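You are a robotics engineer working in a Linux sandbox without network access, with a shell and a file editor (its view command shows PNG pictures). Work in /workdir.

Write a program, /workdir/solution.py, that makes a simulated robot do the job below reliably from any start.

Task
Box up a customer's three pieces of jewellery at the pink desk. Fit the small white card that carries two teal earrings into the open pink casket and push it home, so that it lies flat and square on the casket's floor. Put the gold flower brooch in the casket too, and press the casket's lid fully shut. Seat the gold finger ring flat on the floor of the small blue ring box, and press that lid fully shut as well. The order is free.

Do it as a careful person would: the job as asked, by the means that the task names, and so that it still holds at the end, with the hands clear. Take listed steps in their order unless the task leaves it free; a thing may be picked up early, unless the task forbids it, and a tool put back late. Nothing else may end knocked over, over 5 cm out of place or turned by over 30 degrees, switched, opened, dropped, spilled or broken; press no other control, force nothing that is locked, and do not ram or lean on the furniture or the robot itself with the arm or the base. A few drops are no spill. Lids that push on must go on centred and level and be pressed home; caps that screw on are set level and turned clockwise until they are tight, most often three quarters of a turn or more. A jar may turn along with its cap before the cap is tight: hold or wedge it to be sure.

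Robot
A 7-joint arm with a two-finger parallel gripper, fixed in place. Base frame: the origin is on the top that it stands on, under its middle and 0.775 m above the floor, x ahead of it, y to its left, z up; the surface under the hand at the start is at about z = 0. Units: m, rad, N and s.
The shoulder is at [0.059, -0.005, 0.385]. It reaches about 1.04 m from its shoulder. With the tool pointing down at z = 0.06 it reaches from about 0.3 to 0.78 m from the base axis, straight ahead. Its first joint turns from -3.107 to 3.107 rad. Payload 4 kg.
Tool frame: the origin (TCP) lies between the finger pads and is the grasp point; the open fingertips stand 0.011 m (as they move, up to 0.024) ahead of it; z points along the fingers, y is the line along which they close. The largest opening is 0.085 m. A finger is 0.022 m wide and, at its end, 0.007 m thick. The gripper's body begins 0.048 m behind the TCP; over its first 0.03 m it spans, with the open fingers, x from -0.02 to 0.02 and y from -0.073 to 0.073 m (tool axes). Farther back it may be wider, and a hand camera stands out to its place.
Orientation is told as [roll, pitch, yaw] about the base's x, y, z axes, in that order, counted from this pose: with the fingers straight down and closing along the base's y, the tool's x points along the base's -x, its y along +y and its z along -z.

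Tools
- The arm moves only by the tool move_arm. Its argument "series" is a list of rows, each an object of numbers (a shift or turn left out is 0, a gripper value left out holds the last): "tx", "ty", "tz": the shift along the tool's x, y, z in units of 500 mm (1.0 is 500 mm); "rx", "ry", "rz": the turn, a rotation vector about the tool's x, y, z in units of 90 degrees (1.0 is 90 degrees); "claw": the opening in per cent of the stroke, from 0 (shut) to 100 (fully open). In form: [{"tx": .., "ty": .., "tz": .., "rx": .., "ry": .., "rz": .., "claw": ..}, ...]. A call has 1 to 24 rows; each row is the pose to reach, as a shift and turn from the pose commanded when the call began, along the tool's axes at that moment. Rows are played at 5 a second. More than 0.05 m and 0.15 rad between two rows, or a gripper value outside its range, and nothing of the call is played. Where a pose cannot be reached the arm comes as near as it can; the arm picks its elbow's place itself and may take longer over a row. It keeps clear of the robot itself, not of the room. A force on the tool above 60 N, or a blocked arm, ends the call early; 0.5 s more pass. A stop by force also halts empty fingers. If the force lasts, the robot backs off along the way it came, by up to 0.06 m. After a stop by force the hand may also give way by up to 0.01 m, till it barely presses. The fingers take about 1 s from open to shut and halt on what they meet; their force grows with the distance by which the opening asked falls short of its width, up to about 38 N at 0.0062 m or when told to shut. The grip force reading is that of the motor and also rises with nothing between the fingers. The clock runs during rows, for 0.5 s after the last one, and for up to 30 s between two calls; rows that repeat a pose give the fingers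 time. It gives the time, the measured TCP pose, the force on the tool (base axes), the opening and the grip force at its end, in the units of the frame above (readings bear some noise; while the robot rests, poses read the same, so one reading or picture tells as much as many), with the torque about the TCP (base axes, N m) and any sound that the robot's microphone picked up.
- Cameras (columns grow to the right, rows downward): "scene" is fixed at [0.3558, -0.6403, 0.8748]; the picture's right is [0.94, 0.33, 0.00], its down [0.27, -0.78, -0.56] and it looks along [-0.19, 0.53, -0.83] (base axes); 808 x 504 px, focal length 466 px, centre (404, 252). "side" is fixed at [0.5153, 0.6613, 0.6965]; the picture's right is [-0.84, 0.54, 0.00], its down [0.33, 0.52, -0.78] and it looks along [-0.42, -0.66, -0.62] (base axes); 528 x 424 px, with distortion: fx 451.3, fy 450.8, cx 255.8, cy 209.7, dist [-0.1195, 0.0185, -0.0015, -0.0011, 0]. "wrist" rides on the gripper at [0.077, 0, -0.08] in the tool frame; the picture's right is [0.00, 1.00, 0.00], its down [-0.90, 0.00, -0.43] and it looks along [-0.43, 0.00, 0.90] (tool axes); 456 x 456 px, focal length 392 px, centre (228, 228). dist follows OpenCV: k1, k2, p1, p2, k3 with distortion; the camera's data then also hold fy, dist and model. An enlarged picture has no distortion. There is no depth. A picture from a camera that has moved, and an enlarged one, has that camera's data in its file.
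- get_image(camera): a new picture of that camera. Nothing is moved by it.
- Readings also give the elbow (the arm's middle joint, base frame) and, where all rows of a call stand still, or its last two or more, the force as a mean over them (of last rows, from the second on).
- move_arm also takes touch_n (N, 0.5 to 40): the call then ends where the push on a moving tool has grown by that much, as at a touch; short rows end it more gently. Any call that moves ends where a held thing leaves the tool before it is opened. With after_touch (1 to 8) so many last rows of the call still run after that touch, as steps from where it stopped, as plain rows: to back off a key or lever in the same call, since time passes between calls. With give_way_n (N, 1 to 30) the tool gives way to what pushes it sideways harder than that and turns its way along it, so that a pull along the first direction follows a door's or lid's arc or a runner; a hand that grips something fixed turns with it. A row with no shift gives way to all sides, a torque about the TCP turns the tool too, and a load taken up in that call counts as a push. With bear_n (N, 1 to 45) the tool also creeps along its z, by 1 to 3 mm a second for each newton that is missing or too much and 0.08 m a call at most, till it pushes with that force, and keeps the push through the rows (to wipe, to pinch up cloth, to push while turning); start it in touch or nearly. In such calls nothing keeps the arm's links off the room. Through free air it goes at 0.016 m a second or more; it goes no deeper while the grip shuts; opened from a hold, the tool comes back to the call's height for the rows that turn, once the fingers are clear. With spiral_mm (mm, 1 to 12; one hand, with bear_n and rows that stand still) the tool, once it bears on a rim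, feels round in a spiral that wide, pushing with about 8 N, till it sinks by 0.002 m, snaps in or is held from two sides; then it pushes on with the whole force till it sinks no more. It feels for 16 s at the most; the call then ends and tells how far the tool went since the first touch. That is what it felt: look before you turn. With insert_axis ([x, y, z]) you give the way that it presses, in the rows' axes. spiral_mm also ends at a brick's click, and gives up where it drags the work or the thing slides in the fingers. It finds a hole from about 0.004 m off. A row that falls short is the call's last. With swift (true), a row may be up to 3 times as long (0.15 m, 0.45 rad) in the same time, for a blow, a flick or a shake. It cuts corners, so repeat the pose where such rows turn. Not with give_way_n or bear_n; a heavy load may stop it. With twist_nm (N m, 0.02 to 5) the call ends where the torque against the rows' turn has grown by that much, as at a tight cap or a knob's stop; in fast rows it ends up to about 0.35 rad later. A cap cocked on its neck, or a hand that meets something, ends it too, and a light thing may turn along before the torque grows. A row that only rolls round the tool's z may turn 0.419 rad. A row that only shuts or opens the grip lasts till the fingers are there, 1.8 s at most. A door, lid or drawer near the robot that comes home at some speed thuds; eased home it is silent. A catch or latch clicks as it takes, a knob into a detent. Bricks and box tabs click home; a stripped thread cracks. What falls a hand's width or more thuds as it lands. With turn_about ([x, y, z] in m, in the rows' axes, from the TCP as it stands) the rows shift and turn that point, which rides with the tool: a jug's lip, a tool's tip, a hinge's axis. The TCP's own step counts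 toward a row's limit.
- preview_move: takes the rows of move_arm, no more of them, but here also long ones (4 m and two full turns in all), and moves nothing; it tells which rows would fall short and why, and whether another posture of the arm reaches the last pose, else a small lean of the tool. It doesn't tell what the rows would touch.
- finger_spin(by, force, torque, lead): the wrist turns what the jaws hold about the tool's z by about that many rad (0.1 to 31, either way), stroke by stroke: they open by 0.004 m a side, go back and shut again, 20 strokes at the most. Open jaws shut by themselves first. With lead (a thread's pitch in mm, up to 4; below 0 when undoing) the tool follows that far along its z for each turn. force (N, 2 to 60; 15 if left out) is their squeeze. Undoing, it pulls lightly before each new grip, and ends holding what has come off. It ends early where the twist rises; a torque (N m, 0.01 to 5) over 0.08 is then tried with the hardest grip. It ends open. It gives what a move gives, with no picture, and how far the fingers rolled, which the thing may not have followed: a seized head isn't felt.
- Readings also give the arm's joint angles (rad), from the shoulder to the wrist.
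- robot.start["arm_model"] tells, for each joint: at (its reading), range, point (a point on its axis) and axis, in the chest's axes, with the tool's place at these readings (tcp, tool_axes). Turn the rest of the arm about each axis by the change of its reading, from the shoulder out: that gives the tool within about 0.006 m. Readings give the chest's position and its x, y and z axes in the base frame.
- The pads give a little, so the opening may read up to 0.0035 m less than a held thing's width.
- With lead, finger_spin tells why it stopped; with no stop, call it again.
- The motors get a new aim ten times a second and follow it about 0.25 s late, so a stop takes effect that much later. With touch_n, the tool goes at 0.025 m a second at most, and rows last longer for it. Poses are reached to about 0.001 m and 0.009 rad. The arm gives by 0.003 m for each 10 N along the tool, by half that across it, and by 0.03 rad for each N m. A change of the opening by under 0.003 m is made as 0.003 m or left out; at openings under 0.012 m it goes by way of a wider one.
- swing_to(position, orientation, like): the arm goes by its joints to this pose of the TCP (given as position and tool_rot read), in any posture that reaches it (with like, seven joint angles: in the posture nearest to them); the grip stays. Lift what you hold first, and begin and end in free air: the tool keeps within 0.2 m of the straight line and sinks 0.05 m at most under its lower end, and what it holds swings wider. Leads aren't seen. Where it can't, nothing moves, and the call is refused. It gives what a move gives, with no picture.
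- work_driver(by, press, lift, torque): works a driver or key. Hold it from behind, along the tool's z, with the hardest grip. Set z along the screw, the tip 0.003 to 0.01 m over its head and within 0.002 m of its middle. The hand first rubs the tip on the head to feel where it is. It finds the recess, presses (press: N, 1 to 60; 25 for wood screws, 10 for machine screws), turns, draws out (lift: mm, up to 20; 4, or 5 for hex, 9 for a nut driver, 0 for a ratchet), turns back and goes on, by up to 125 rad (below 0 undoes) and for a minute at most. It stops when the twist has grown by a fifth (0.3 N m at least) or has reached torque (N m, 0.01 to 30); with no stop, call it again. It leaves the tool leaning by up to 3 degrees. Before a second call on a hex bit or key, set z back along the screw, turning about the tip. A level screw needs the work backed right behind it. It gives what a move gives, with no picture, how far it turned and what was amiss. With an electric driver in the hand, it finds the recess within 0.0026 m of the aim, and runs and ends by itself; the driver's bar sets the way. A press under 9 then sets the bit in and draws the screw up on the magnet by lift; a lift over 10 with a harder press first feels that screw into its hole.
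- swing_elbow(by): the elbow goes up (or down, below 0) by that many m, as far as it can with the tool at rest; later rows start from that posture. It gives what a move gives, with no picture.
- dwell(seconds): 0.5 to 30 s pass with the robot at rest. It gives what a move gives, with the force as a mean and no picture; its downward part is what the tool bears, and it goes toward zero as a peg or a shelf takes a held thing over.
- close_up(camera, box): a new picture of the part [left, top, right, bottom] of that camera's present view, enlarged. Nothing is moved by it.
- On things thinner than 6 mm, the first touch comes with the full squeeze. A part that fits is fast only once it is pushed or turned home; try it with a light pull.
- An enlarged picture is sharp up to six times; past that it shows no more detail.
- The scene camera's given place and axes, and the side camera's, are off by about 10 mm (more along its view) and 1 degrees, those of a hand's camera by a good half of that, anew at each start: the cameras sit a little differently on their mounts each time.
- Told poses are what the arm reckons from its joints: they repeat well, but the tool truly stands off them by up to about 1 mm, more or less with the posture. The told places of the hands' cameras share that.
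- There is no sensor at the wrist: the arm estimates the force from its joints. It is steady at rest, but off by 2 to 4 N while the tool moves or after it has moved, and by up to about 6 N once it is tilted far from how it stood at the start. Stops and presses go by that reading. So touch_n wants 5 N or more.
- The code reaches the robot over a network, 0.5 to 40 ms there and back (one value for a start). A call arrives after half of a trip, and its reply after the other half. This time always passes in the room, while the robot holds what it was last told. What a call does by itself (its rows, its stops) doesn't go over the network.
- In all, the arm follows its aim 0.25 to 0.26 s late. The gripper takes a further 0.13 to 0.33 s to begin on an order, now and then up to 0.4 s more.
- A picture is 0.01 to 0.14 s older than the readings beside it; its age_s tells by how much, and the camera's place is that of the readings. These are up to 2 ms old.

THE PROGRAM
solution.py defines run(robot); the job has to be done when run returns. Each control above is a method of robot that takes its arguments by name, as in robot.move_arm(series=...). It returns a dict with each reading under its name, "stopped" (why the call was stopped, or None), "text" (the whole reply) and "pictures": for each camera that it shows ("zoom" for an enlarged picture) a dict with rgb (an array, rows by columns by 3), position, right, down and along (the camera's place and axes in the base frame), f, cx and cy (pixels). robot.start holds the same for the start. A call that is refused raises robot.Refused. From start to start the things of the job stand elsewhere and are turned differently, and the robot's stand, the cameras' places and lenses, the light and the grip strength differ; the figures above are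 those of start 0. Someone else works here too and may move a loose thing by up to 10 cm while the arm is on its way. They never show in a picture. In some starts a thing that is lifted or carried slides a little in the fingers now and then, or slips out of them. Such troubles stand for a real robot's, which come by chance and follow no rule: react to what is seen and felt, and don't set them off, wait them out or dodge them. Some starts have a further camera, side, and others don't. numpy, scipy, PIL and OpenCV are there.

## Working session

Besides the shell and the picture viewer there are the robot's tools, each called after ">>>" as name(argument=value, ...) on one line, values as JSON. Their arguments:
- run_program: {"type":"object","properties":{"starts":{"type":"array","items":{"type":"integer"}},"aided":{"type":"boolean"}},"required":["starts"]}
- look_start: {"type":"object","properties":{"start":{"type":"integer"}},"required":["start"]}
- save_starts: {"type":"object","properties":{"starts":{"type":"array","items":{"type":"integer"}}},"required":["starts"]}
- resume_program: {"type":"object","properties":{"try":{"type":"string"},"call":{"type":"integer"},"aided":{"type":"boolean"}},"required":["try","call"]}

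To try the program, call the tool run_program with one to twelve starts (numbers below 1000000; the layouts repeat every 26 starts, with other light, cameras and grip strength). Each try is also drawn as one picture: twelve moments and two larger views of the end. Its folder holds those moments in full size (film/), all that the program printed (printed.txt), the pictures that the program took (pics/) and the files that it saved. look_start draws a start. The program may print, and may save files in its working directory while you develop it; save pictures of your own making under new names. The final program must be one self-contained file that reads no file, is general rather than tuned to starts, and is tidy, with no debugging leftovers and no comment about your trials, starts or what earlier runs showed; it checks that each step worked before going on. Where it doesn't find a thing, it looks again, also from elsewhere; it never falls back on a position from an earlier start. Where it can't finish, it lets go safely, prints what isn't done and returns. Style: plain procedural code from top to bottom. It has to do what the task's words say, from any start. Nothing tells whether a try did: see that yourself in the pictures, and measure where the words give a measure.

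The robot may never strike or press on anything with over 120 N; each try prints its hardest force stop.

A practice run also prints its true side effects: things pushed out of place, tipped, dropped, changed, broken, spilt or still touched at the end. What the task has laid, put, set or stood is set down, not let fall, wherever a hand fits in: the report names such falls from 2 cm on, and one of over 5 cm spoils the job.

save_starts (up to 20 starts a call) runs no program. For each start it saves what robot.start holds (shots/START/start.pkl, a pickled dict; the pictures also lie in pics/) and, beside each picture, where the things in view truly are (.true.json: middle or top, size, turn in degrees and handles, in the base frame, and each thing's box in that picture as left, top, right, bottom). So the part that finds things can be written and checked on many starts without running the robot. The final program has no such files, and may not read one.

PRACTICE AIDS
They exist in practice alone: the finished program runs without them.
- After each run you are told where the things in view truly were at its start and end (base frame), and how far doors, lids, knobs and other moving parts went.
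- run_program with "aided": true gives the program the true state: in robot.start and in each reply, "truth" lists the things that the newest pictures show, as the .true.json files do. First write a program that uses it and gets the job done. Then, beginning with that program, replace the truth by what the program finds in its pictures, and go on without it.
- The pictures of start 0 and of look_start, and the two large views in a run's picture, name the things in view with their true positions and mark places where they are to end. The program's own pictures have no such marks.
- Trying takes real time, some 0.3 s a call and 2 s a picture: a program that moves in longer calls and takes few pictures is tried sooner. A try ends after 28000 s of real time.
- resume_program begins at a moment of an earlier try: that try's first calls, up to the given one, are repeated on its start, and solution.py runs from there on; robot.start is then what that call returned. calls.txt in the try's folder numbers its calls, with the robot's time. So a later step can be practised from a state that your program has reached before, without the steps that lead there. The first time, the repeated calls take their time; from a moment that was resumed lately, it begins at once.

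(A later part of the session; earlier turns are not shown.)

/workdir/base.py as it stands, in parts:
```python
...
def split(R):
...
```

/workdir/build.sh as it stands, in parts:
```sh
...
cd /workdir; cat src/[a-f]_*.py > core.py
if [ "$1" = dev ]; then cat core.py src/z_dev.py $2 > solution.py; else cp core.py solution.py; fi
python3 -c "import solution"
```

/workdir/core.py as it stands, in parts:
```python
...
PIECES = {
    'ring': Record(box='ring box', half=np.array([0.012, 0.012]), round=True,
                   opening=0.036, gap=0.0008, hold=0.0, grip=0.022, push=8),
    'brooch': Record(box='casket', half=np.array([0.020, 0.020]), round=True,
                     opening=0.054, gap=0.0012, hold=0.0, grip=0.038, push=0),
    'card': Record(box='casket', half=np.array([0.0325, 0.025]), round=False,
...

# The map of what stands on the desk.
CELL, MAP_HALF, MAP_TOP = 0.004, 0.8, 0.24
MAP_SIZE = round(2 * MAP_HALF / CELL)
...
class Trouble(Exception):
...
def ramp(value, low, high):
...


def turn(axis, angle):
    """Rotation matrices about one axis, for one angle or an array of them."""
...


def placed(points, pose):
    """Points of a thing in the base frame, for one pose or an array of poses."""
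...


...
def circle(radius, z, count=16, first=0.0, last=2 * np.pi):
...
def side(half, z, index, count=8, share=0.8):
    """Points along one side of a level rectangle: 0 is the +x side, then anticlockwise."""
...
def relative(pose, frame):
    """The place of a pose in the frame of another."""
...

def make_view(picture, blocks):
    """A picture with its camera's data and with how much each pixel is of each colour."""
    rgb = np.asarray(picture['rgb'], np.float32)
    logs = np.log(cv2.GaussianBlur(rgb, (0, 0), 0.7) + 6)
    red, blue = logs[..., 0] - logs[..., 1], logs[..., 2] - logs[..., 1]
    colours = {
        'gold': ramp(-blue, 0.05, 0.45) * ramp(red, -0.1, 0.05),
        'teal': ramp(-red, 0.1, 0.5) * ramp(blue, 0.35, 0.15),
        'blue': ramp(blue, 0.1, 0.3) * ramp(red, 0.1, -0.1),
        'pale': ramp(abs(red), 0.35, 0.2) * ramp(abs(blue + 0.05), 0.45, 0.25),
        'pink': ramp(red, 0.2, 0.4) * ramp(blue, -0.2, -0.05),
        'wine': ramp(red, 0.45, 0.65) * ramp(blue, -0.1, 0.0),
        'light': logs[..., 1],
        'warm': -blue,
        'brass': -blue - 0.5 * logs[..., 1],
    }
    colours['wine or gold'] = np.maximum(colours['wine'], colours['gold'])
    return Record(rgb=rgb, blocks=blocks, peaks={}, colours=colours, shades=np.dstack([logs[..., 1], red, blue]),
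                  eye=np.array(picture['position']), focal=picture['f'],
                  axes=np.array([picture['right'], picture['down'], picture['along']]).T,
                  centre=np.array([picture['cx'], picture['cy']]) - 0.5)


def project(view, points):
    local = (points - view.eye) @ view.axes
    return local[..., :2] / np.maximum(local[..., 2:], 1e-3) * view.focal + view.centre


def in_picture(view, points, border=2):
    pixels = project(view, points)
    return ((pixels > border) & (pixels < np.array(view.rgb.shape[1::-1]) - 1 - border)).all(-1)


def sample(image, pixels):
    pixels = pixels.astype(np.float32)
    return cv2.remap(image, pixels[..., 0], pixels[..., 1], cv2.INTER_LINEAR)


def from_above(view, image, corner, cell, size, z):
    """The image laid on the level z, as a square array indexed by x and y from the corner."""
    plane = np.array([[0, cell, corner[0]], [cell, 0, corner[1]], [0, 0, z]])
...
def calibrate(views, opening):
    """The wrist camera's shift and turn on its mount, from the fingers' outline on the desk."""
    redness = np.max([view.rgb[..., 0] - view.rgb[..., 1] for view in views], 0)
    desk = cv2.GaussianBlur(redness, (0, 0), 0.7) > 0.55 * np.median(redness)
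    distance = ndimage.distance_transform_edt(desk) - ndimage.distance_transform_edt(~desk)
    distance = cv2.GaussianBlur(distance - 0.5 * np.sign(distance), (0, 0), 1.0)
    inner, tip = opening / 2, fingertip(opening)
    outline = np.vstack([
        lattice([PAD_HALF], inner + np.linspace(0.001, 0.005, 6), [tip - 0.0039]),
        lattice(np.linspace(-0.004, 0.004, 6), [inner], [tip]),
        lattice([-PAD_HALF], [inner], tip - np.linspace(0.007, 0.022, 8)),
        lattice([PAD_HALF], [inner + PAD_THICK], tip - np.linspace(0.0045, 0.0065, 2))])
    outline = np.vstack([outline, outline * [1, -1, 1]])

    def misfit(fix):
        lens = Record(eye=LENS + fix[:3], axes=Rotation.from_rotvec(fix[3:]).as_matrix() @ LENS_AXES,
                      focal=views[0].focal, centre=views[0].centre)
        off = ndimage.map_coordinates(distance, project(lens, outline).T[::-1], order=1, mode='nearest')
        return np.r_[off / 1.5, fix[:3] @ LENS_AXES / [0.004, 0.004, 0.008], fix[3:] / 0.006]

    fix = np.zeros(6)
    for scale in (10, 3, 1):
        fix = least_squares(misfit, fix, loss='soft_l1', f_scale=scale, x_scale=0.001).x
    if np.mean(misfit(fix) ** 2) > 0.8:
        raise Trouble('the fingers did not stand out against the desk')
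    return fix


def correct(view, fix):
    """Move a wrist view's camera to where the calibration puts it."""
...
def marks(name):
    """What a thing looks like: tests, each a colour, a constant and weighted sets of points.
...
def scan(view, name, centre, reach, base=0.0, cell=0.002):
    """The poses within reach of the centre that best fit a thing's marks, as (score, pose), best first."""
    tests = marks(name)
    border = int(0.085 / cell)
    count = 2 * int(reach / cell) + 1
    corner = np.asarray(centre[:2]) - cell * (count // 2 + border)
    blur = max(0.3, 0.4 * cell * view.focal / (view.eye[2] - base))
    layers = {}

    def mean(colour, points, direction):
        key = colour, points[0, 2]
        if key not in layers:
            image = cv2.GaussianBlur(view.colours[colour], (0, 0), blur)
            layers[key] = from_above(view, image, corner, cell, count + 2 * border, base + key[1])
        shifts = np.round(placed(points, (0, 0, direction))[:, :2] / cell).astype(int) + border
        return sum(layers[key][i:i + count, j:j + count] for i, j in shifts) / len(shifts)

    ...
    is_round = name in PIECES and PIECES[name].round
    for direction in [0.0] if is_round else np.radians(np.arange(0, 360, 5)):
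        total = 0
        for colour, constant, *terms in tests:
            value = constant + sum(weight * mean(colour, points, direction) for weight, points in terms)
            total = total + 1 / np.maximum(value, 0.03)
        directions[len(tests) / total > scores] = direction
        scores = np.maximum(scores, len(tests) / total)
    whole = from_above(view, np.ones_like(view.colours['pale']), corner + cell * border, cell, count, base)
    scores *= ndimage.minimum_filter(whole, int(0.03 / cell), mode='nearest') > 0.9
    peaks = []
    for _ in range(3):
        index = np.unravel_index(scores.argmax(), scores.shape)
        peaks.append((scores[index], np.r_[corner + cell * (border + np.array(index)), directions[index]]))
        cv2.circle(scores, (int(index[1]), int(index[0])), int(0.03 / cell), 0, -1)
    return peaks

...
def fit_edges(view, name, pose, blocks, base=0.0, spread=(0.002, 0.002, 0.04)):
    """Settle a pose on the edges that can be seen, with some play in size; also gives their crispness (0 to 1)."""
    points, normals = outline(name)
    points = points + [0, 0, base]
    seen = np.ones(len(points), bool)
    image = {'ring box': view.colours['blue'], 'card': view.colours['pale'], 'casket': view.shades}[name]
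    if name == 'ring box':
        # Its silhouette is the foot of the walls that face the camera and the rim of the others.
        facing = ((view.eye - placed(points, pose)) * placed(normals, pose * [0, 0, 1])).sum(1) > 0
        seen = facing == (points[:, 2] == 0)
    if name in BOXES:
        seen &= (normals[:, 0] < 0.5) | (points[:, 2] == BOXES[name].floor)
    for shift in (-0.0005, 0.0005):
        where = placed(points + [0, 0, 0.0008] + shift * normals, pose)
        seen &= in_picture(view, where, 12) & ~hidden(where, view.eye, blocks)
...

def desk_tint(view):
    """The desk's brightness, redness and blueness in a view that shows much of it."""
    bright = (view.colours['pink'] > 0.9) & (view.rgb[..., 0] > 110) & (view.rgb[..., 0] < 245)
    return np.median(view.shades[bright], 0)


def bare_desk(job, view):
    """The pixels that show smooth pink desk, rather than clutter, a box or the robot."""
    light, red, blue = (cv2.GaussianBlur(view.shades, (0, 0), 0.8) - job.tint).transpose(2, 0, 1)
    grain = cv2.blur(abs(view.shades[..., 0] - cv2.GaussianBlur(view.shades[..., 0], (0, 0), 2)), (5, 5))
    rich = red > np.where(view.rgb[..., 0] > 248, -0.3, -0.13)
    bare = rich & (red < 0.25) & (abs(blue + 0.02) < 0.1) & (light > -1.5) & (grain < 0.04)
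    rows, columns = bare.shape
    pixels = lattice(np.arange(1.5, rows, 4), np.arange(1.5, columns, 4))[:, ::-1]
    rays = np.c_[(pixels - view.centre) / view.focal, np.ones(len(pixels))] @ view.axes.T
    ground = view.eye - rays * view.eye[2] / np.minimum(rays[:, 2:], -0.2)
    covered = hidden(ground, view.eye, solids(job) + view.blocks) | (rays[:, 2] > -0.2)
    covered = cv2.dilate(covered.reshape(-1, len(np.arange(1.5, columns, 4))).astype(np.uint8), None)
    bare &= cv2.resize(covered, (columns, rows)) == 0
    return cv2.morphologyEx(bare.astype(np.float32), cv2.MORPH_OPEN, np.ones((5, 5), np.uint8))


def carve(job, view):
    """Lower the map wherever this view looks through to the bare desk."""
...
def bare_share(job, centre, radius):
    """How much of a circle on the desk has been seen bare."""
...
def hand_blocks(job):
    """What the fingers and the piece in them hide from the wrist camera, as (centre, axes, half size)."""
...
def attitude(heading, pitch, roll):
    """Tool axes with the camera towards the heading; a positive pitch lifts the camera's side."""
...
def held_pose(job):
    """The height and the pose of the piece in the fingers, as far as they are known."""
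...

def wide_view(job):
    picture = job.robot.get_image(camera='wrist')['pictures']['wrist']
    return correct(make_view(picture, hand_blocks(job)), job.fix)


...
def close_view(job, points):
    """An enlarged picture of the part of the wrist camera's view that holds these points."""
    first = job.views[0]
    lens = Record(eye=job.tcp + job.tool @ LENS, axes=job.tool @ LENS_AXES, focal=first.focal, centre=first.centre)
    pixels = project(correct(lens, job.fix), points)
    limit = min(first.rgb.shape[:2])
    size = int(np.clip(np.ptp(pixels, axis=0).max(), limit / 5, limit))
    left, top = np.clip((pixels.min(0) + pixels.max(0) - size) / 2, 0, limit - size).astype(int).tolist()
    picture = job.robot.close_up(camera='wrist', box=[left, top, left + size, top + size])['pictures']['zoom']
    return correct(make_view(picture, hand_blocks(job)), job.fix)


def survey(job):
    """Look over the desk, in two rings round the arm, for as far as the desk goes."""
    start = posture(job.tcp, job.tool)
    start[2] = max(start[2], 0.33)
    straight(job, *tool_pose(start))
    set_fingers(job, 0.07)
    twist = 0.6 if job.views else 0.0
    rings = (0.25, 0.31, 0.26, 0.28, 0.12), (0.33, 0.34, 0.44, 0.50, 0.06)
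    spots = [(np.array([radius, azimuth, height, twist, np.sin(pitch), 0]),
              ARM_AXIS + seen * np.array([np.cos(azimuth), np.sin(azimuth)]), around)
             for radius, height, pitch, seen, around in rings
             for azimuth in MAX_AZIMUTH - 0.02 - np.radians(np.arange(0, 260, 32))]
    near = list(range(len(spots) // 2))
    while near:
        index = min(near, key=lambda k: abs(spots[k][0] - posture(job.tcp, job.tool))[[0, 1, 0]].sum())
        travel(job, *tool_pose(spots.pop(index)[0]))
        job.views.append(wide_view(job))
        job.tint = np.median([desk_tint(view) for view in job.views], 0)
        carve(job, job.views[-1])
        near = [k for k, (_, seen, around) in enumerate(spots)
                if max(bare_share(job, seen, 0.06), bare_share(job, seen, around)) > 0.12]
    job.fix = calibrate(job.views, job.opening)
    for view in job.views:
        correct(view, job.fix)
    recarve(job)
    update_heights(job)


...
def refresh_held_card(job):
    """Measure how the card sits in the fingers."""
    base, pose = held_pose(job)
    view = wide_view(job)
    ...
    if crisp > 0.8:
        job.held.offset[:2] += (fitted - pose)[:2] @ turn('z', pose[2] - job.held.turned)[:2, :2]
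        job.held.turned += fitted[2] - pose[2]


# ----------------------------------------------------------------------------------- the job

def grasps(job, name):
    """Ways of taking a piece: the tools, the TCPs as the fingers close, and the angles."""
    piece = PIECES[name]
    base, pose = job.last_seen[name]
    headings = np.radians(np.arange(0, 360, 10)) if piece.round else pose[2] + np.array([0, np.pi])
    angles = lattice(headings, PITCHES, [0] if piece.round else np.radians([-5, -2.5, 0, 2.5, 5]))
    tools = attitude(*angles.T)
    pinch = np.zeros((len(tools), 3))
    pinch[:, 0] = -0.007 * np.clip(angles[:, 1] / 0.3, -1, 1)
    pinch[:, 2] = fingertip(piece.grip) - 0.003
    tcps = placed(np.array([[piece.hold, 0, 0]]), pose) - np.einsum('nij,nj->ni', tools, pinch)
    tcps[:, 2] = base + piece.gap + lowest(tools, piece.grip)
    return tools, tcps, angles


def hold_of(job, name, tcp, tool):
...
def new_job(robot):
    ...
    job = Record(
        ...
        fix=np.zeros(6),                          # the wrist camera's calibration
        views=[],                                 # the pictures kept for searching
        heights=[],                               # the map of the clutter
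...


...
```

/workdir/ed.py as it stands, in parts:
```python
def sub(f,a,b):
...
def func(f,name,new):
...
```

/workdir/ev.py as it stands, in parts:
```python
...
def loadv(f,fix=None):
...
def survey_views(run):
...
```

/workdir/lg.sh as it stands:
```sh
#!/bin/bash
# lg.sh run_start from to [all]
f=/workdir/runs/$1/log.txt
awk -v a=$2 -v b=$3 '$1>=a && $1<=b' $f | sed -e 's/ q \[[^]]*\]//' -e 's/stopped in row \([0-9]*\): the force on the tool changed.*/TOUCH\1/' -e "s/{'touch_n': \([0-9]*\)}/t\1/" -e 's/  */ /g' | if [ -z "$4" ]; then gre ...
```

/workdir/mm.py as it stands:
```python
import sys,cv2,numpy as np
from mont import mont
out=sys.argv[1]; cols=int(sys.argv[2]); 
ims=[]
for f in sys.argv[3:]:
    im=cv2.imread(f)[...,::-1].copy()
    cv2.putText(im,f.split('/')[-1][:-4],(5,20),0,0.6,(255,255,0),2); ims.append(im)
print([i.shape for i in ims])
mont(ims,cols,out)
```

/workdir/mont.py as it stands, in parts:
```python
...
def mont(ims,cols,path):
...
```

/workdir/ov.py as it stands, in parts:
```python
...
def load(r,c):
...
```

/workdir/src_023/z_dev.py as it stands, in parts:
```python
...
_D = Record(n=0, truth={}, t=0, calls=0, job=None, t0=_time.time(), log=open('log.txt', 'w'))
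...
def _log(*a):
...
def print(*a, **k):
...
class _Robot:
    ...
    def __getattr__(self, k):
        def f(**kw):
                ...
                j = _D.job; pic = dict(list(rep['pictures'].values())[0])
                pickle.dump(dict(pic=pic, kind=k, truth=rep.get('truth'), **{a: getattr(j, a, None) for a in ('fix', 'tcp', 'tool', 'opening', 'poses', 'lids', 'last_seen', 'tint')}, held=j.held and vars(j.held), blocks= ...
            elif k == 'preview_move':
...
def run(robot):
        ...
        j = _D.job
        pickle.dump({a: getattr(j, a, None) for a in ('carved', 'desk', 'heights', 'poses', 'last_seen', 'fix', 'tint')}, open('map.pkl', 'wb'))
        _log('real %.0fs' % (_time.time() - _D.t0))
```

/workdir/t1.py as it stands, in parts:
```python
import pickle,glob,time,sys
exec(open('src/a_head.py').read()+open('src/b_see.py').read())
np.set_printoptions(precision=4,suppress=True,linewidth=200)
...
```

```bash
cd /workdir; cat > tn.py <<'EOF'
import pickle,glob,numpy as np,cv2,os
from mont import mont
rows=[]
for d in glob.glob('shots/*'):
    n=int(os.path.basename(d)); im=cv2.imread(d+'/pics/000_wrist.png')[...,::-1].astype(np.float32)
    L=np.log(cv2.GaussianBlur(im,(0,0),0.7)+6); r=L[...,0]-L[...,1]; b=L[...,2]-L[...,1]
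    grain=cv2.blur(abs(L[...,1]-cv2.GaussianBlur(L[...,1],(0,0),2)),(5,5))
    m=(r>0.15)&(b>-0.2)&(im[...,0]>60)&(im[...,0]<248)&(grain<0.02)
    rows.append((n,m.mean(),*np.median(np.dstack([im[...,0],L[...,1],r,b])[m],0),(im[...,0]>250).mean(), np.median(abs(L[...,1]-cv2.GaussianBlur(L[...,1],(0,0),2))[m])))
A=np.array(rows); np.set_printoptions(precision=3,suppress=True,linewidth=160)
print('n share R light red blue sat grain')
print(np.percentile(A,[0,5,25,50,75,95,100],axis=0)[:,1:])
for k,nm in ((2,'R'),(4,'red'),(5,'blue'),(7,'grain')):
    o=np.argsort(A[:,k]); print(nm,'low',[(int(a[0]),round(a[k],3)) for a in A[o[:6]].tolist()],'high',[(int(a[0]),round(a[k],3)) for a in A[o[-6:]].tolist()])
print(A[A[:,0]==115])
np.save('tint.npy',A)
EOF
python3 tn.py
```

```text
n share R light red blue sat grain
[[  0.071 130.      4.503   0.23    0.025   0.      0.003]
 [  0.104 158.      4.608   0.277   0.049   0.      0.003]
 [  0.182 178.75    4.719   0.446   0.081   0.001   0.004]
 [  0.282 194.5     4.807   0.487   0.109   0.013   0.005]
 [  0.351 210.      4.912   0.513   0.131   0.121   0.006]
 [  0.441 227.05    5.002   0.545   0.161   0.248   0.008]
 [  0.508 239.      5.143   0.579   0.248   0.318   0.009]]
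R low [(115, 130.0), (239, 138.0), (277, 155.0), (26, 156.0), (224, 157.0), (4, 158.0)] high [(261, 228.0), (214, 228.0), (238, 229.0), (208, 232.0), (22, 239.0), (257, 239.0)]
red low [(207, 0.23), (19, 0.253), (25, 0.255), (115, 0.256), (0, 0.258), (5, 0.276)] high [(248, 0.561), (219, 0.562), (203, 0.566), (220, 0.578), (14, 0.579), (31, 0.579)]
blue low [(251, 0.025), (220, 0.038), (229, 0.038), (24, 0.042), (39, 0.047), (14, 0.048)] high [(27, 0.164), (215, 0.171), (268, 0.171), (274, 0.173), (239, 0.216), (115, 0.248)]
grain low [(29, 0.003), (233, 0.003), (211, 0.003), (231, 0.003), (208, 0.003), (243, 0.003)] high [(277, 0.008), (236, 0.008), (242, 0.008), (38, 0.009), (244, 0.009), (17, 0.009)]
[[115.      0.196 130.      4.642   0.256   0.248   0.      0.005]]
```

```bash
cd /workdir; python3 - <<'EOF'
import numpy as np,cv2
from mont import mont
ids=[115,239,274,268,215,27,277,26,251,220,229,24,257,22,208,207]
ims=[]
for n in ids:
    im=cv2.resize(cv2.imread(f'shots/{n}/pics/000_wrist.png')[...,::-1],(170,170),interpolation=cv2.INTER_AREA); cv2.putText(im,str(n),(3,14),0,0.5,(255,255,0),1); ims.append(im)
mont(ims,8,'v/a.png')
EOF
python3 - <<'EOF'
import pickle,glob,numpy as np
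np.set_printoptions(precision=2,suppress=True)
seen={}
for f in sorted(glob.glob('/workdir/runs/*/map.pkl')):
    try: t=pickle.load(open(f,'rb'))['tint']
    except Exception: continue
    if t is not None and np.ndim(t) and len(t)==3: seen[f.split('start')[1].split('/')[0]]=t
A=np.array(list(seen.values())); print(len(A)); print(np.percentile(A,[0,10,50,90,100],axis=0))
EOF
```

```text
35
[[4.48 0.46 0.05]
 [4.6  0.49 0.07]
 [4.75 0.53 0.12]
 [4.84 0.56 0.14]
 [4.92 0.59 0.17]]
```

View /workdir/v/a.png

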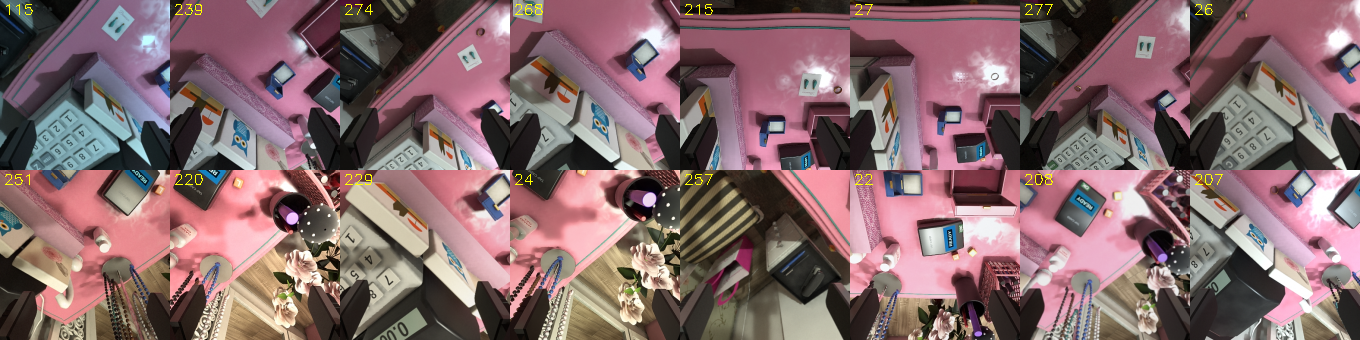

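```bash
cd /workdir; cat rz.py | head -40; cat > wb.py <<'EOF'
import pickle,glob,numpy as np,cv2,re
import core as c
np.set_printoptions(precision=2,suppress=True,linewidth=160)
out={}
for d in sorted(glob.glob('runs/0[12]*')):
    try: log=open(d+'/log.txt').read(); t=pickle.load(open(d+'/map.pkl','rb'))['tint']
    except Exception: continue
    if t is None or np.ndim(t)==0 or len(t)!=3: continue
    m=re.search(r'^ *(\d+) +\S+ +scan card score (0\.9|1\.)\S+ \[(.*?)\]',log,re.M)
    if not m: continue
    try: v=pickle.load(open(d+'/v%03d.pkl'%int(m[1]),'rb'))
    except Exception: continue
    view=c.correct(c.make_view(v['pic'],[]),v['fix']); pose=np.array(m[3].split(),float)
    pts=np.vstack([c.side(c.PIECES['card'].half-0.006,0.001,k) for k in (1,2,3)])
    s=np.median(c.sample(view.shades,c.project(view,c.placed(pts,pose))[None])[0],0)
    out[d.split('start')[1]]=np.r_[t,s]
A=np.array(list(out.values())); print(len(A))
for k in (1,2): print('slope',np.polyfit(A[:,k],A[:,3+k],1),'corr',np.corrcoef(A[:,k],A[:,3+k])[0,1],'card sd',A[:,3+k].std(),'after',(A[:,3+k]-A[:,k]).std(), A[:,3+k].mean())
EOF
python3 wb.py
```

```text
# re-score all logged close scans of a piece with the present marks
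from ev import *
name=sys.argv[1]; out={'T':[],'F':[]}
for run in sorted(glob.glob('runs/01[0-9]_*')+glob.glob('runs/02*')):
    try: L=open(run+'/log.txt').read()
    except: continue
    if run.endswith('013_start8'): continue
    seen={}
    for m in re.finditer(r'^ *(\d+) +\S+ +scan %s score (\S+) \[([^\]]*)\] err \[([^\]]*)\] z(\S+)'%name,L,re.M): seen[int(m[1])]=m
    for c,m in seen.items():
        p=np.array(m[3].split(),float); e=np.array(m[4].split(),float); z=float(m[5]); true=np.hypot(*e[:2])<5
        if not true and float(m[2])<0.2: continue
        v=loadv(run+'/v%03d.pkl'%c); base=0 if z<0.01 or not true else BOXES[PIECES[name].box].floor
        s=scan(v,name,p,0.004,base,0.0004 if name!='card' else 0.001)[0][0]
        out['T' if true else 'F'].append((round(float(s),2),run[5:].replace('start','')+':%d'%c))
print('T',sorted(out['T'])[:14],np.median([a for a,b in out['T']]),len(out['T'])); print('F',sorted(out['F'])[::-1][:14])
35
slope [ 0.92 -0.46] corr 0.9307060679544715 card sd 0.02704078 after 0.010122145 0.024366131
slope [ 0.89 -0.16] corr 0.963775448627494 card sd 0.026411338 after 0.007656947 -0.065789334
```

```bash
cd /workdir; cd runs/025_start120/pics; ls *.png | tr '\n' ' '; sed -n 48,100p ../calls.txt | tr '\n' ';'
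```

```text
000_scene.png 000_side.png 000_wrist.png 006_wrist.png 008_wrist.png 012_wrist.png 014_wrist.png 016_wrist.png 020_wrist.png 023_wrist.png 027_wrist.png 029_wrist.png 032_wrist.png 037_wrist.png 041_wrist.png 042_zoom.png 045_wrist.png 046_zoom.png 050_wrist.png 051_zoom.png 057_wrist.png 058_zoom.png 064_wrist.png 065_zoom.png 073_zoom.png 087_zoom.png 099_zoom.png 100_zoom.png 107_zoom.png 108_wrist.png 112_wrist.png 113_zoom.png 117_zoom.png 134_zoom.png 147_zoom.png 156_zoom.png 157_zoom.png 163_zoom.png 164_zoom.png 171_zoom.png 172_zoom.png 179_zoom.png 190_wrist.png 191_zoom.png 203_zoom.png 204_zoom.png 213_zoom.png 48 65.0 s get_image;49 65.1 s close_up;50 70.1 s move_arm;51 75.5 s move_arm;52 76.4 s move_arm;53 76.7 s get_image;54 77.0 s close_up;55 78.1 s preview_move;56 83.8 s move_arm;57 86.6 s move_arm;58 89.5 s move_arm;59 91.6 s move_arm;60 91.8 s close_up;61 92.8 s move_arm;62 95.9 s move_arm;63 99.9 s move_arm;64 100.8 s move_arm;65 102.5 s move_arm;66 105.9 s move_arm;67 106.1 s preview_move;68 107.4 s move_arm;69 110.3 s move_arm;70 112.7 s move_arm;71 112.9 s close_up;72 113.9 s move_arm;73 117.6 s move_arm;74 121.4 s move_arm;75 122.7 s dwell;76 124.6 s move_arm;77 127.8 s dwell;78 129.1 s move_arm;79 131.6 s move_arm;80 133.8 s close_up;81 134.1 s close_up;82 135.4 s preview_move;83 137.1 s move_arm;84 139.1 s move_arm;85 142.6 s move_arm;86 143.9 s move_arm;87 144.1 s close_up;88 144.3 s get_image;89 145.8 s move_arm;90 148.4 s move_arm;91 150.3 s get_image;92 150.7 s close_up;93 152.0 s preview_move;94 154.3 s move_arm;95 156.2 s move_arm;96 156.4 s close_up;97 159.3 s move_arm;98 162.6 s move_arm;99 165.7 s move_arm;100 171.8 s move_arm;
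```

```bash
cd /workdir/runs/025_start120/pics; python3 ../../../mm.py ../../../v/a.png 4 073_zoom.png 087_zoom.png 099_zoom.png 100_zoom.png 107_zoom.png 108_wrist.png 113_zoom.png 117_zoom.png; cd /workdir; python3 -c "
import cv2; a=cv2.imread('v/a.png'); cv2.imwrite('v/a.png',cv2.resize(a,None,fx=1300/a.shape[1],fy=1300/a.shape[1],interpolation=cv2.INTER_AREA))"
```

```text
[(456, 456, 3), (456, 456, 3), (456, 456, 3), (456, 456, 3), (456, 456, 3), (456, 456, 3), (456, 456, 3), (456, 456, 3)]
```

View /workdir/v/a.png

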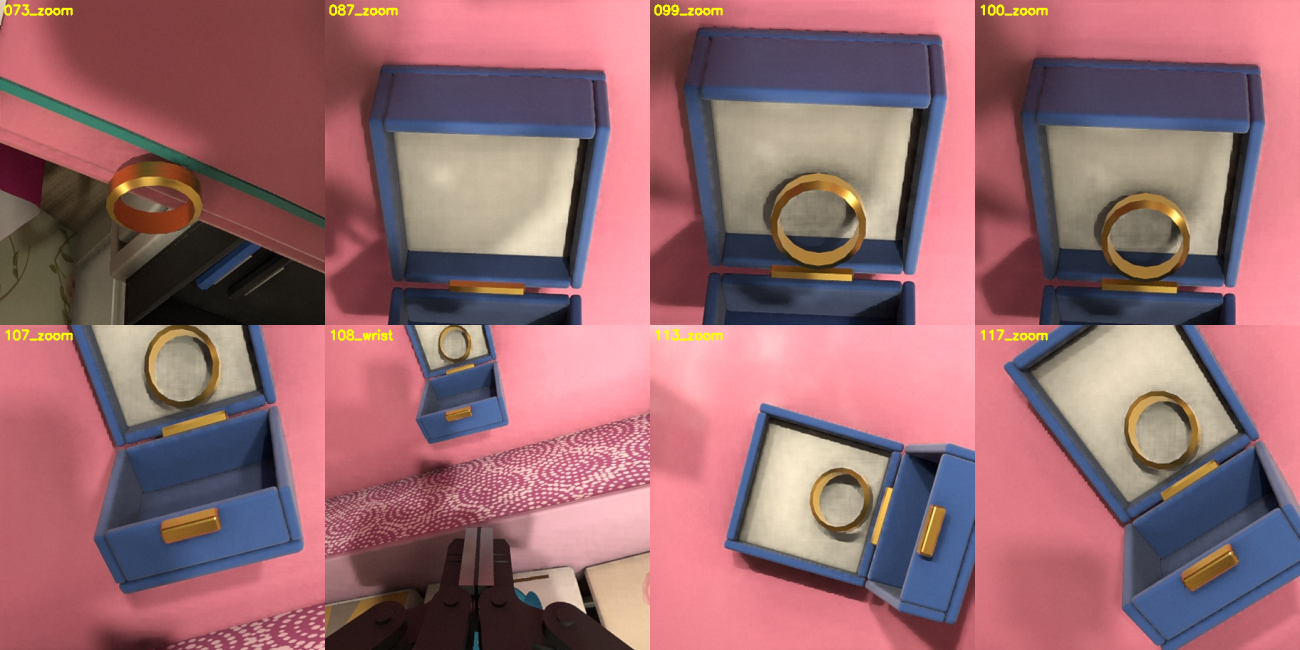

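```bash
cd /workdir
python3 - <<'EOF'
import glob,re,numpy as np
vals=[]
for f in sorted(glob.glob('runs/02[34]*/log.txt')+glob.glob('runs/01[56]*/log.txt')):
    L=open(f).read().split('\n'); cur=None
    for l in L:
        if '>>' in l: cur=l.split('>>')[1].strip()
        m=re.search(r'choose (\S+) own (\S+) crowd \[(.*?)\] head \S+ pitch (\S+)',l)
        if m and cur and cur.startswith('pick') and len(m[3].split())==2:
            vals.append((max(map(float,m[3].split())),f[5:-8].replace('start',''),cur[5:],m[4])); cur=None
print(len(vals),sorted(vals)[::-1][:22])
EOF
ls runs/025_start114/pics/*.png | xargs -n1 basename | tail -32 | tr '\n' ' '
```

```text
122 [(1.24, '023_20', 'card', '-15'), (1.2, '015_9', 'ring', '10'), (1.16, '016_23', 'brooch', '-35'), (1.07, '024_109', 'ring', '-10'), (0.11, '024_129', 'ring', '-20'), (0.11, '015_15', 'ring', '5'), (0.05, '023_15', 'ring', '5'), (0.04, '016_22', 'card', '35'), (0.04, '016_22', 'card', '-35'), (0.03, '016_22', 'card', '-35'), (0.02, '024_106', 'ring', '15'), (0.01, '016_9', 'ring', '20'), (0.01, '016_18', 'card', '20'), (0.01, '015_15', 'ring', '5'), (0.0, '024_129', 'card', '0'), (0.0, '024_129', 'brooch', '0'), (0.0, '024_129', 'brooch', '-5'), (0.0, '024_110', 'ring', '10'), (0.0, '024_110', 'card', '-20'), (0.0, '024_110', 'brooch', '-20'), (0.0, '024_109', 'card', '0'), (0.0, '024_109', 'brooch', '-10')]
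117_zoom.png 133_zoom.png 146_zoom.png 154_zoom.png 155_zoom.png 162_zoom.png 163_zoom.png 170_zoom.png 171_zoom.png 177_zoom.png 194_wrist.png 195_zoom.png 197_wrist.png 198_zoom.png 204_zoom.png 217_wrist.png 218_zoom.png 222_zoom.png 232_wrist.png 233_zoom.png 237_zoom.png 246_wrist.png 247_zoom.png 251_zoom.png 261_wrist.png 262_zoom.png 267_zoom.png 276_wrist.png 277_zoom.png 281_zoom.png 291_wrist.png 292_zoom.png 
```

```bash
cd /workdir/runs/025_start114/pics; python3 ../../../mm.py ../../../v/a.png 4 197_wrist.png 204_zoom.png 246_wrist.png 291_wrist.png; cd /workdir; python3 -c "
import cv2; a=cv2.imread('v/a.png'); cv2.imwrite('v/a.png',cv2.resize(a,None,fx=1300/a.shape[1],fy=1300/a.shape[1],interpolation=cv2.INTER_AREA))"; python3 - <<'EOF'
import glob,pickle
for f in sorted(glob.glob('/workdir/runs/0[12]*/v*.pkl')):
    import os
    try: v=pickle.load(open(f,'rb'))
    except Exception: continue
    if v.get('held') and v['held']['name']=='ring' and v['kind']=='get_image': print(f[14:],end=' ')
EOF
./lg.sh 024_start109 60 100 | grep -v preview | head -30
```

```text
[(456, 456, 3), (456, 456, 3), (456, 456, 3), (456, 456, 3)]
010_start2/v088.pkl 010_start2/v093.pkl 010_start2/v099.pkl 010_start5/v067.pkl 013_start0/v132.pkl 013_start8/v087.pkl  60 81.2 scan card score 1.08 [ 0.226 -0.2497 5.4978] err [-0. -1.7 0. ] z0.005
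 60 81.2 edges card crisp 0.97 moved [ 1.3 -0.3 0.2] err [ 1.3 -2. 0.2] z0.005
 60 81.2 >> shove ring box
 60 81.2 choose 6.86 own 0.32 crowd [0. 0.17 1.09 0. ] head 225 pitch -5 roll -0 r 0.371 az -33 tw -102
 65 87.0 edges ring box crisp 0.65 moved [-0.3 -1.8 0.2] err [ 0.3 -0.7 0.1] z0.012
 70 97.9 >> find ring box
 70 97.9 choose 0.00 own 0.00 crowd [0.] head 255 pitch 15 roll -0 r 0.357 az -6 tw -99
 75 101.7 scan ring box score 1.28 [ 0.382 -0.1684 5.4978] err [ 2. -0.4 0. ] z0.012
 75 101.7 edges ring box crisp 0.98 moved [ 0.1 -0.4 -0.2] err [ 2. -0.8 -0.2] z0.012
 75 101.7 edges ring box crisp 0.98 moved [ 2. -0.4 -0.4] err [ 2. -0.8 -0.2] z0.012
 75 101.7 >> find ring
 75 101.7 choose 0.01 own 0.00 crowd [0.] head 240 pitch 15 roll -0 r 0.470 az -14 tw -106
 78 103.3 scan ring score 1.80 [ 0.448 -0.2327 0. ] err [ 2. -1.7 -32. ] z0.003
 78 103.3 >> pick ring
 78 103.3 choose 9.11 own 2.40 crowd [0.46 1.07] head 100 pitch -10 roll -0 r 0.419 az -25 tw 125
 85 117.9 scan ring score 1.61 [ 0.4456 -0.2319 0. ] err [ -0.4 -0.9 -32. ] z0.003
 91 128.7 >> place ring
 91 128.7 choose 1.45 own 0.60 crowd [0. 0. 0.12] head -45 pitch -10 roll -0 r 0.415 az -30 tw -15
 97 139.0 edges ring box crisp 0.91 moved [-1.1 0.6 0.1] err [ 0.9 -0.2 -0.1] z0.012
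```

View /workdir/v/a.png

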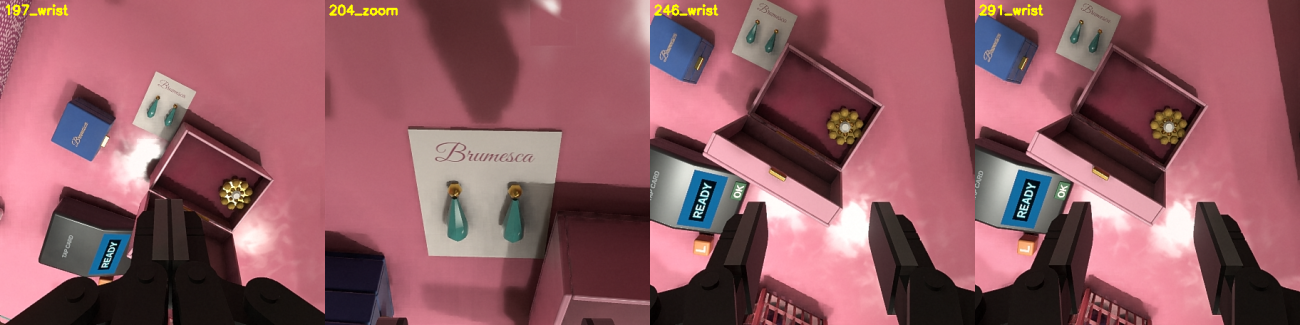

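```bash
cd /workdir; python3 - <<'EOF'
import pickle,numpy as np,cv2
from mont import mont
ims=[]
for f in '010_start2/v088 010_start2/v093 010_start2/v099 010_start5/v067 013_start0/v132 013_start8/v087'.split():
    v=pickle.load(open('runs/'+f+'.pkl','rb')); im=np.asarray(v['pic']['rgb'])[250:400,153:303]
    ims.append(cv2.resize(im,(210,210),interpolation=cv2.INTER_CUBIC)); print(v['held'], round(v['opening'],4))
mont(ims,6,'v/a.png')
EOF
cat ev.py | head -20
```

```text
{'name': 'ring', 'offset': array([ 0.00455017,  0.        , -0.0285    ]), 'pitch': np.float64(0.5235987755982988), 'turned': 0.0} 0.0206
{'name': 'ring', 'offset': array([ 0.00455017,  0.        , -0.0285    ]), 'pitch': np.float64(0.5235987755982988), 'turned': 0.0} 0.0206
{'name': 'ring', 'offset': array([ 0.00455017,  0.        , -0.0285    ]), 'pitch': np.float64(0.5235987755982988), 'turned': 0.0} 0.0206
{'name': 'ring', 'offset': array([ 0.0007539, -0.       , -0.0271   ]), 'pitch': np.float64(0.17453292519943292), 'turned': 0.0} 0.0208
{'name': 'ring', 'offset': array([-0.00065912, -0.        , -0.0276    ]), 'pitch': np.float64(0.17453292519943292), 'turned': 0.0} 0.02
{'name': 'ring', 'offset': array([-0.00098311,  0.        , -0.0278    ]), 'pitch': np.float64(0.17453292519943292), 'turned': 0.0} 0.0239
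import sys,pickle,glob,re
from core import *
np.set_printoptions(precision=3,suppress=True,linewidth=200)
N={'ring': 'finger ring', 'brooch': 'flower brooch', 'card': 'drop earring card', 'casket': 'pink trinket casket', 'ring box': 'blue ring box'}
def loadv(f,fix=None):
    d=pickle.load(open(f,'rb')); v=make_view(d['pic'],d['blocks']); v.d=d
    return correct(v,d['fix'] if fix is None else fix)
def truth(run):
    import json
    s=int(run.rstrip('/').split('start')[1])%26; T={}
    for f in glob.glob(f'shots/{s}/pics/*.true.json'):
        for t in json.load(open(f))['things']: T[t['name']]=t
    return {n:np.array([*T[k].get('centre',T[k].get('top'))[:2],np.radians(T[k]['yaw']+90)]) for n,k in N.items()}
def survey_views(run):
    L=open(run+'/log.txt').read(); n=int(re.search(r'(\d+) +\S+ +fix',L).group(1)); import os; m=pickle.load(open(run+"/map.pkl","rb")) if os.path.exists(run+"/map.pkl") else pickle.load(open(sorted(glob.glob(run+"/v*.pkl"))[20],"rb"))
    return [loadv(f,m['fix']) for f in sorted(glob.glob(run+'/v*.pkl')) if int(f[-7:-4])<=n],m
if __name__=='__main__':
  for run in sys.argv[1:]:
    run=glob.glob('runs/'+run+'*')
    for r in sorted(run):
```

View /workdir/v/a.png

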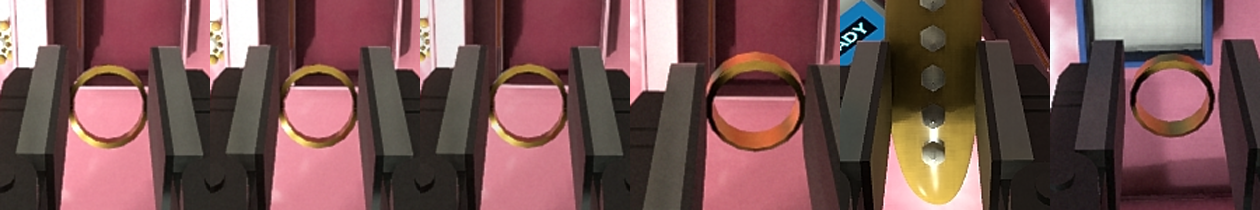

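```bash
cd /workdir; cat > /tmp/e.py <<'EOF'
import sys; sys.path.insert(0,'/workdir')
from ed import *
# ---- lean views and white balance
func('b_see.py','make_view','''
def make_view(picture, blocks):
    """A picture with its camera's data, its colour cast, and the blocks that hide parts of it."""
    return Record(rgb=np.array(picture['rgb'], np.uint8), cast=np.zeros(3, np.float32), blocks=blocks, peaks={},
                  eye=np.array(picture['position']), focal=picture['f'],
                  axes=np.array([picture['right'], picture['down'], picture['along']]).T,
                  centre=np.array([picture['cx'], picture['cy']]) - 0.5)


def shades_of(view):
    """Each pixel's brightness, redness and blueness on a logarithmic scale, without the cast."""
    red, green, blue = np.log(cv2.GaussianBlur(view.rgb.astype(np.float32), (0, 0), 0.7) + 6).transpose(2, 0, 1)
    return np.dstack([green, red - green, blue - green]) - view.cast


def colours_of(view):
    """How much each pixel is of each colour."""
    light, red, blue = np.ascontiguousarray(shades_of(view).transpose(2, 0, 1))
    gold = ramp(-blue, 0.05, 0.45) * ramp(red, -0.1, 0.05)
    return {
        'gold': gold,
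        'wine or gold': np.maximum(ramp(red, 0.45, 0.65) * ramp(blue, -0.1, 0.0), gold),
        'teal': ramp(-red, 0.1, 0.5) * ramp(blue, 0.35, 0.15),
        'blue': ramp(blue, 0.1, 0.3) * ramp(red, 0.1, -0.1),
        'pale': ramp(abs(red), 0.35, 0.2) * ramp(abs(blue + 0.05), 0.45, 0.25),
        'light': light,
        'warm': -blue,
        'brass': -blue - 0.5 * light,
    }


def colour_cast(views):
    """How far the light and the camera put the desk, the commonest pink thing, off its own tint."""
    pixels = np.vstack([np.dstack([shades_of(view) + view.cast, view.rgb[..., 0]])[::4, ::4].reshape(-1, 4)
                        for view in views])
    pink = pixels[(pixels[:, 1] > 0.1) & (pixels[:, 2] > -0.1) & (pixels[:, 3] > 80) & (pixels[:, 3] < 245)]
    if len(pink) < 100:
        return np.zeros(3, np.float32)
    desk = pink[pink[:, 1] > np.percentile(pink[:, 1], 75) - 0.17]
    return (np.median(desk[:, :3], 0) - DESK_TINT).astype(np.float32)
''')
sub('a_head.py', "# The map of what stands on the desk.\n", "# The desk's brightness, redness and blueness in plain light, and the map of what stands on it.\nDESK_TINT = np.array([4.75, 0.53, 0.12])\n")
sub('b_see.py', "    redness = np.max([view.rgb[..., 0] - view.rgb[..., 1] for view in views], 0)\n",
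 "    redness = np.max([view.rgb[..., 0] * np.exp(-view.cast[1]) - view.rgb[..., 1] for view in views], 0)\n")
sub('b_see.py', """    tests = marks(name)
    border""", """    tests, colours = marks(name), colours_of(view)
    border""")
sub('b_see.py', "cv2.GaussianBlur(view.colours[colour], (0, 0), blur)", "cv2.GaussianBlur(colours[colour], (0, 0), blur)")
sub('b_see.py', "np.ones_like(view.colours['pale'])", "np.ones_like(colours['pale'])")
sub('b_see.py', """    image = {'ring box': view.colours['blue'], 'card': view.colours['pale'], 'casket': view.shades}[name]
""", """    image = shades_of(view) if name == 'casket' else colours_of(view)['pale' if name == 'card' else 'blue']
""")
func('c_map.py','desk_tint','')
sub('c_map.py', """    light, red, blue = (cv2.GaussianBlur(view.shades, (0, 0), 0.8) - job.tint).transpose(2, 0, 1)
    grain = cv2.blur(abs(view.shades[..., 0] - cv2.GaussianBlur(view.shades[..., 0], (0, 0), 2)), (5, 5))
""", """    shades = shades_of(view)
    light, red, blue = (cv2.GaussianBlur(shades, (0, 0), 0.8) - DESK_TINT).transpose(2, 0, 1)
    grain = cv2.blur(abs(shades[..., 0] - cv2.GaussianBlur(shades[..., 0], (0, 0), 2)), (5, 5))
""")
sub('e_find.py', """def wide_view(job):
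    picture = job.robot.get_image(camera='wrist')['pictures']['wrist']
    return correct(make_view(picture, hand_blocks(job)), job.fix)
""", """def wide_view(job):
    picture = job.robot.get_image(camera='wrist')['pictures']['wrist']
    return correct(make_view(picture, hand_blocks(job), job.cast), job.fix)
""")
sub('e_find.py', """['pictures']['zoom']
    return correct(make_view(picture, hand_blocks(job)), job.fix)
""", """['pictures']['zoom']
    return correct(make_view(picture, hand_blocks(job), job.cast), job.fix)
""")
sub('b_see.py', "def make_view(picture, blocks):", "def make_view(picture, blocks, cast):")
sub('b_see.py', "cast=np.zeros(3, np.float32), blocks=blocks, peaks={},", "cast=cast, blocks=blocks, peaks={},")
sub('e_find.py', """        job.tint = np.median([desk_tint(view) for view in job.views], 0)
        carve(job, job.views[-1])
        near = [k for k, (_, seen, around) in enumerate(spots)
                if max(bare_share(job, seen, 0.06), bare_share(job, seen, around)) > 0.12]
""", """        job.cast = colour_cast(job.views)
        for view in job.views:
            view.cast = job.cast
        carve(job, job.views[-1])
        near = [k for k, (_, seen, around) in enumerate(spots)
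                if max(bare_share(job, seen, 0.06), bare_share(job, seen, around)) > 0.12 or len(job.views) < 3]
""")
sub('f_job.py', """        views=[],   """, """        cast=np.zeros(3, np.float32),             # the colour cast of its pictures
        views=[],   """)
sub('z_dev.py', "'last_seen', 'tint')}, held", "'last_seen', 'cast')}, held")
sub('z_dev.py', "'fix', 'tint')}", "'fix', 'cast')}")
sub('z_dev.py', "_log('real %.0fs' % (_time.time() - _D.t0))", "import resource; _log('real %.0fs' % (_time.time() - _D.t0), 'MB', resource.getrusage(0).ru_maxrss // 1024, 'cast', j.cast)")

# ---- the held ring
sub('e_find.py', '''        job.held.turned += fitted[2] - pose[2]
''', '''        job.held.turned += fitted[2] - pose[2]


def refresh_held_ring(job):
    """Measure how far along the pads the ring sits, from the two arcs that show between them."""
    base, pose = held_pose(job)
    view = wide_view(job)
    gold = colours_of(view)['gold']
    shifts = np.linspace(-0.015, 0.015, 61)
    centres = np.c_[placed(np.outer(shifts, [1, 0, 0]), pose)[:, :2], 0 * shifts + pose[2]]

    def arc(radius, z, middle):
        points = placed(circle(radius, base + z, 7, middle - 0.6, middle + 0.8), centres)
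        return sample(gold, project(view, points)).mean(1)

    near, far = arc(0.0095, 0.002, np.pi) - arc(0.014, 0.0, np.pi), arc(0.0095, 0.004, 0) - arc(0.014, 0.006, 0)
    scores = np.minimum(near, far)
    if scores.max() > 0.3:
        job.held.offset[0] += shifts[scores > 0.8 * scores.max()].mean()
''')
EOF
python3 /tmp/e.py; ./build.sh dev; sed -i 's/v=make_view(d\[.pic.\],d\[.blocks.\])/v=make_view(d["pic"],d["blocks"],cast_of(d))/; s/^def loadv/def cast_of(d):\n    if d.get("cast") is not None: return d["cast"]\n    t=d.get("tint"); return np.zeros(3,np.float32) if t is None else (t-DESK_TINT).astype(np.float32)\ndef loadv/' ev.py
cat > /tmp/t.py <<'EOF'
import sys; sys.path.insert(0,'/workdir')
from ev import *
import core, json
# cast on logged survey views vs earlier tint
D=[]
for run in sorted(glob.glob('runs/02[34]*')+glob.glob('runs/016*')):
    vs,m=survey_views(run); D.append(np.r_[colour_cast(vs)-(m['tint']-DESK_TINT),colour_cast(vs[:1])-(m['tint']-DESK_TINT)])
print(np.percentile(D,[0,50,100],axis=0))
vs=[]
for f in sorted(glob.glob('runs/025_start115/pics/*wrist.png'))[1:]:
    j=json.load(open(f[:-3]+'json')); j['rgb']=cv2.imread(f)[...,::-1]; vs.append(make_view(j,[],np.zeros(3,np.float32)))
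print(colour_cast(vs),colour_cast(vs[:1]))
for f in '010_start2/v088 010_start5/v067 013_start8/v087'.split():
    v=loadv('runs/'+f+'.pkl'); d=v.d; h=d['held']; 
    job=Record(tcp=d['tcp'],tool=d['tool'],held=Record(name='ring',offset=h['offset'].copy(),turned=0.0,lean=turn('z',-np.arctan2(d['tool'][1,0],d['tool'][0,0]))@d['tool']))
    job.held.lean=attitude(np.pi,h['pitch'],0); job.held.lean=turn('z',-np.arctan2(job.held.lean[1,0],job.held.lean[0,0]))@job.held.lean
    core.wide_view=lambda j:v
    t=[x for x in d['truth'] if x['name']=='finger ring']
    b,p=held_pose(job); print(f,job.held.offset, 'cam side',relative(np.r_[v.eye[:2],0],p), 'true',t and (relative(np.array(t[0]['centre']),p),t[0]['centre'][2]-b),end=' -> ')
    o=job.held.offset[0]; core.refresh_held_ring(job); print(job.held.offset[0]-o)
EOF
python3 /tmp/t.py
```

```text
[[-0.1   -0.002 -0.002 -0.357 -0.019 -0.023]
 [-0.025  0.002 -0.    -0.044  0.011  0.005]
 [ 0.011  0.012  0.005  0.181  0.026  0.015]]
[ 0.072 -0.278  0.122] [ 0.063 -0.274  0.125]
010_start2/v088 [ 0.005  0.    -0.029] cam side [0.074 0.001] true (array([-0.   ,  0.001]), np.float64(0.001631554924100942)) -> 0.0
010_start5/v067 [ 0.001 -0.    -0.027] cam side [0.061 0.004] true (array([ 0.002, -0.   ]), np.float64(0.003209369626501035)) -> 0.0015000000000000013
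013_start8/v087 [-0.001  0.    -0.028] cam side [0.072 0.001] true (array([-0.002,  0.   ]), np.float64(0.0028929842521304844)) -> 0.0
```

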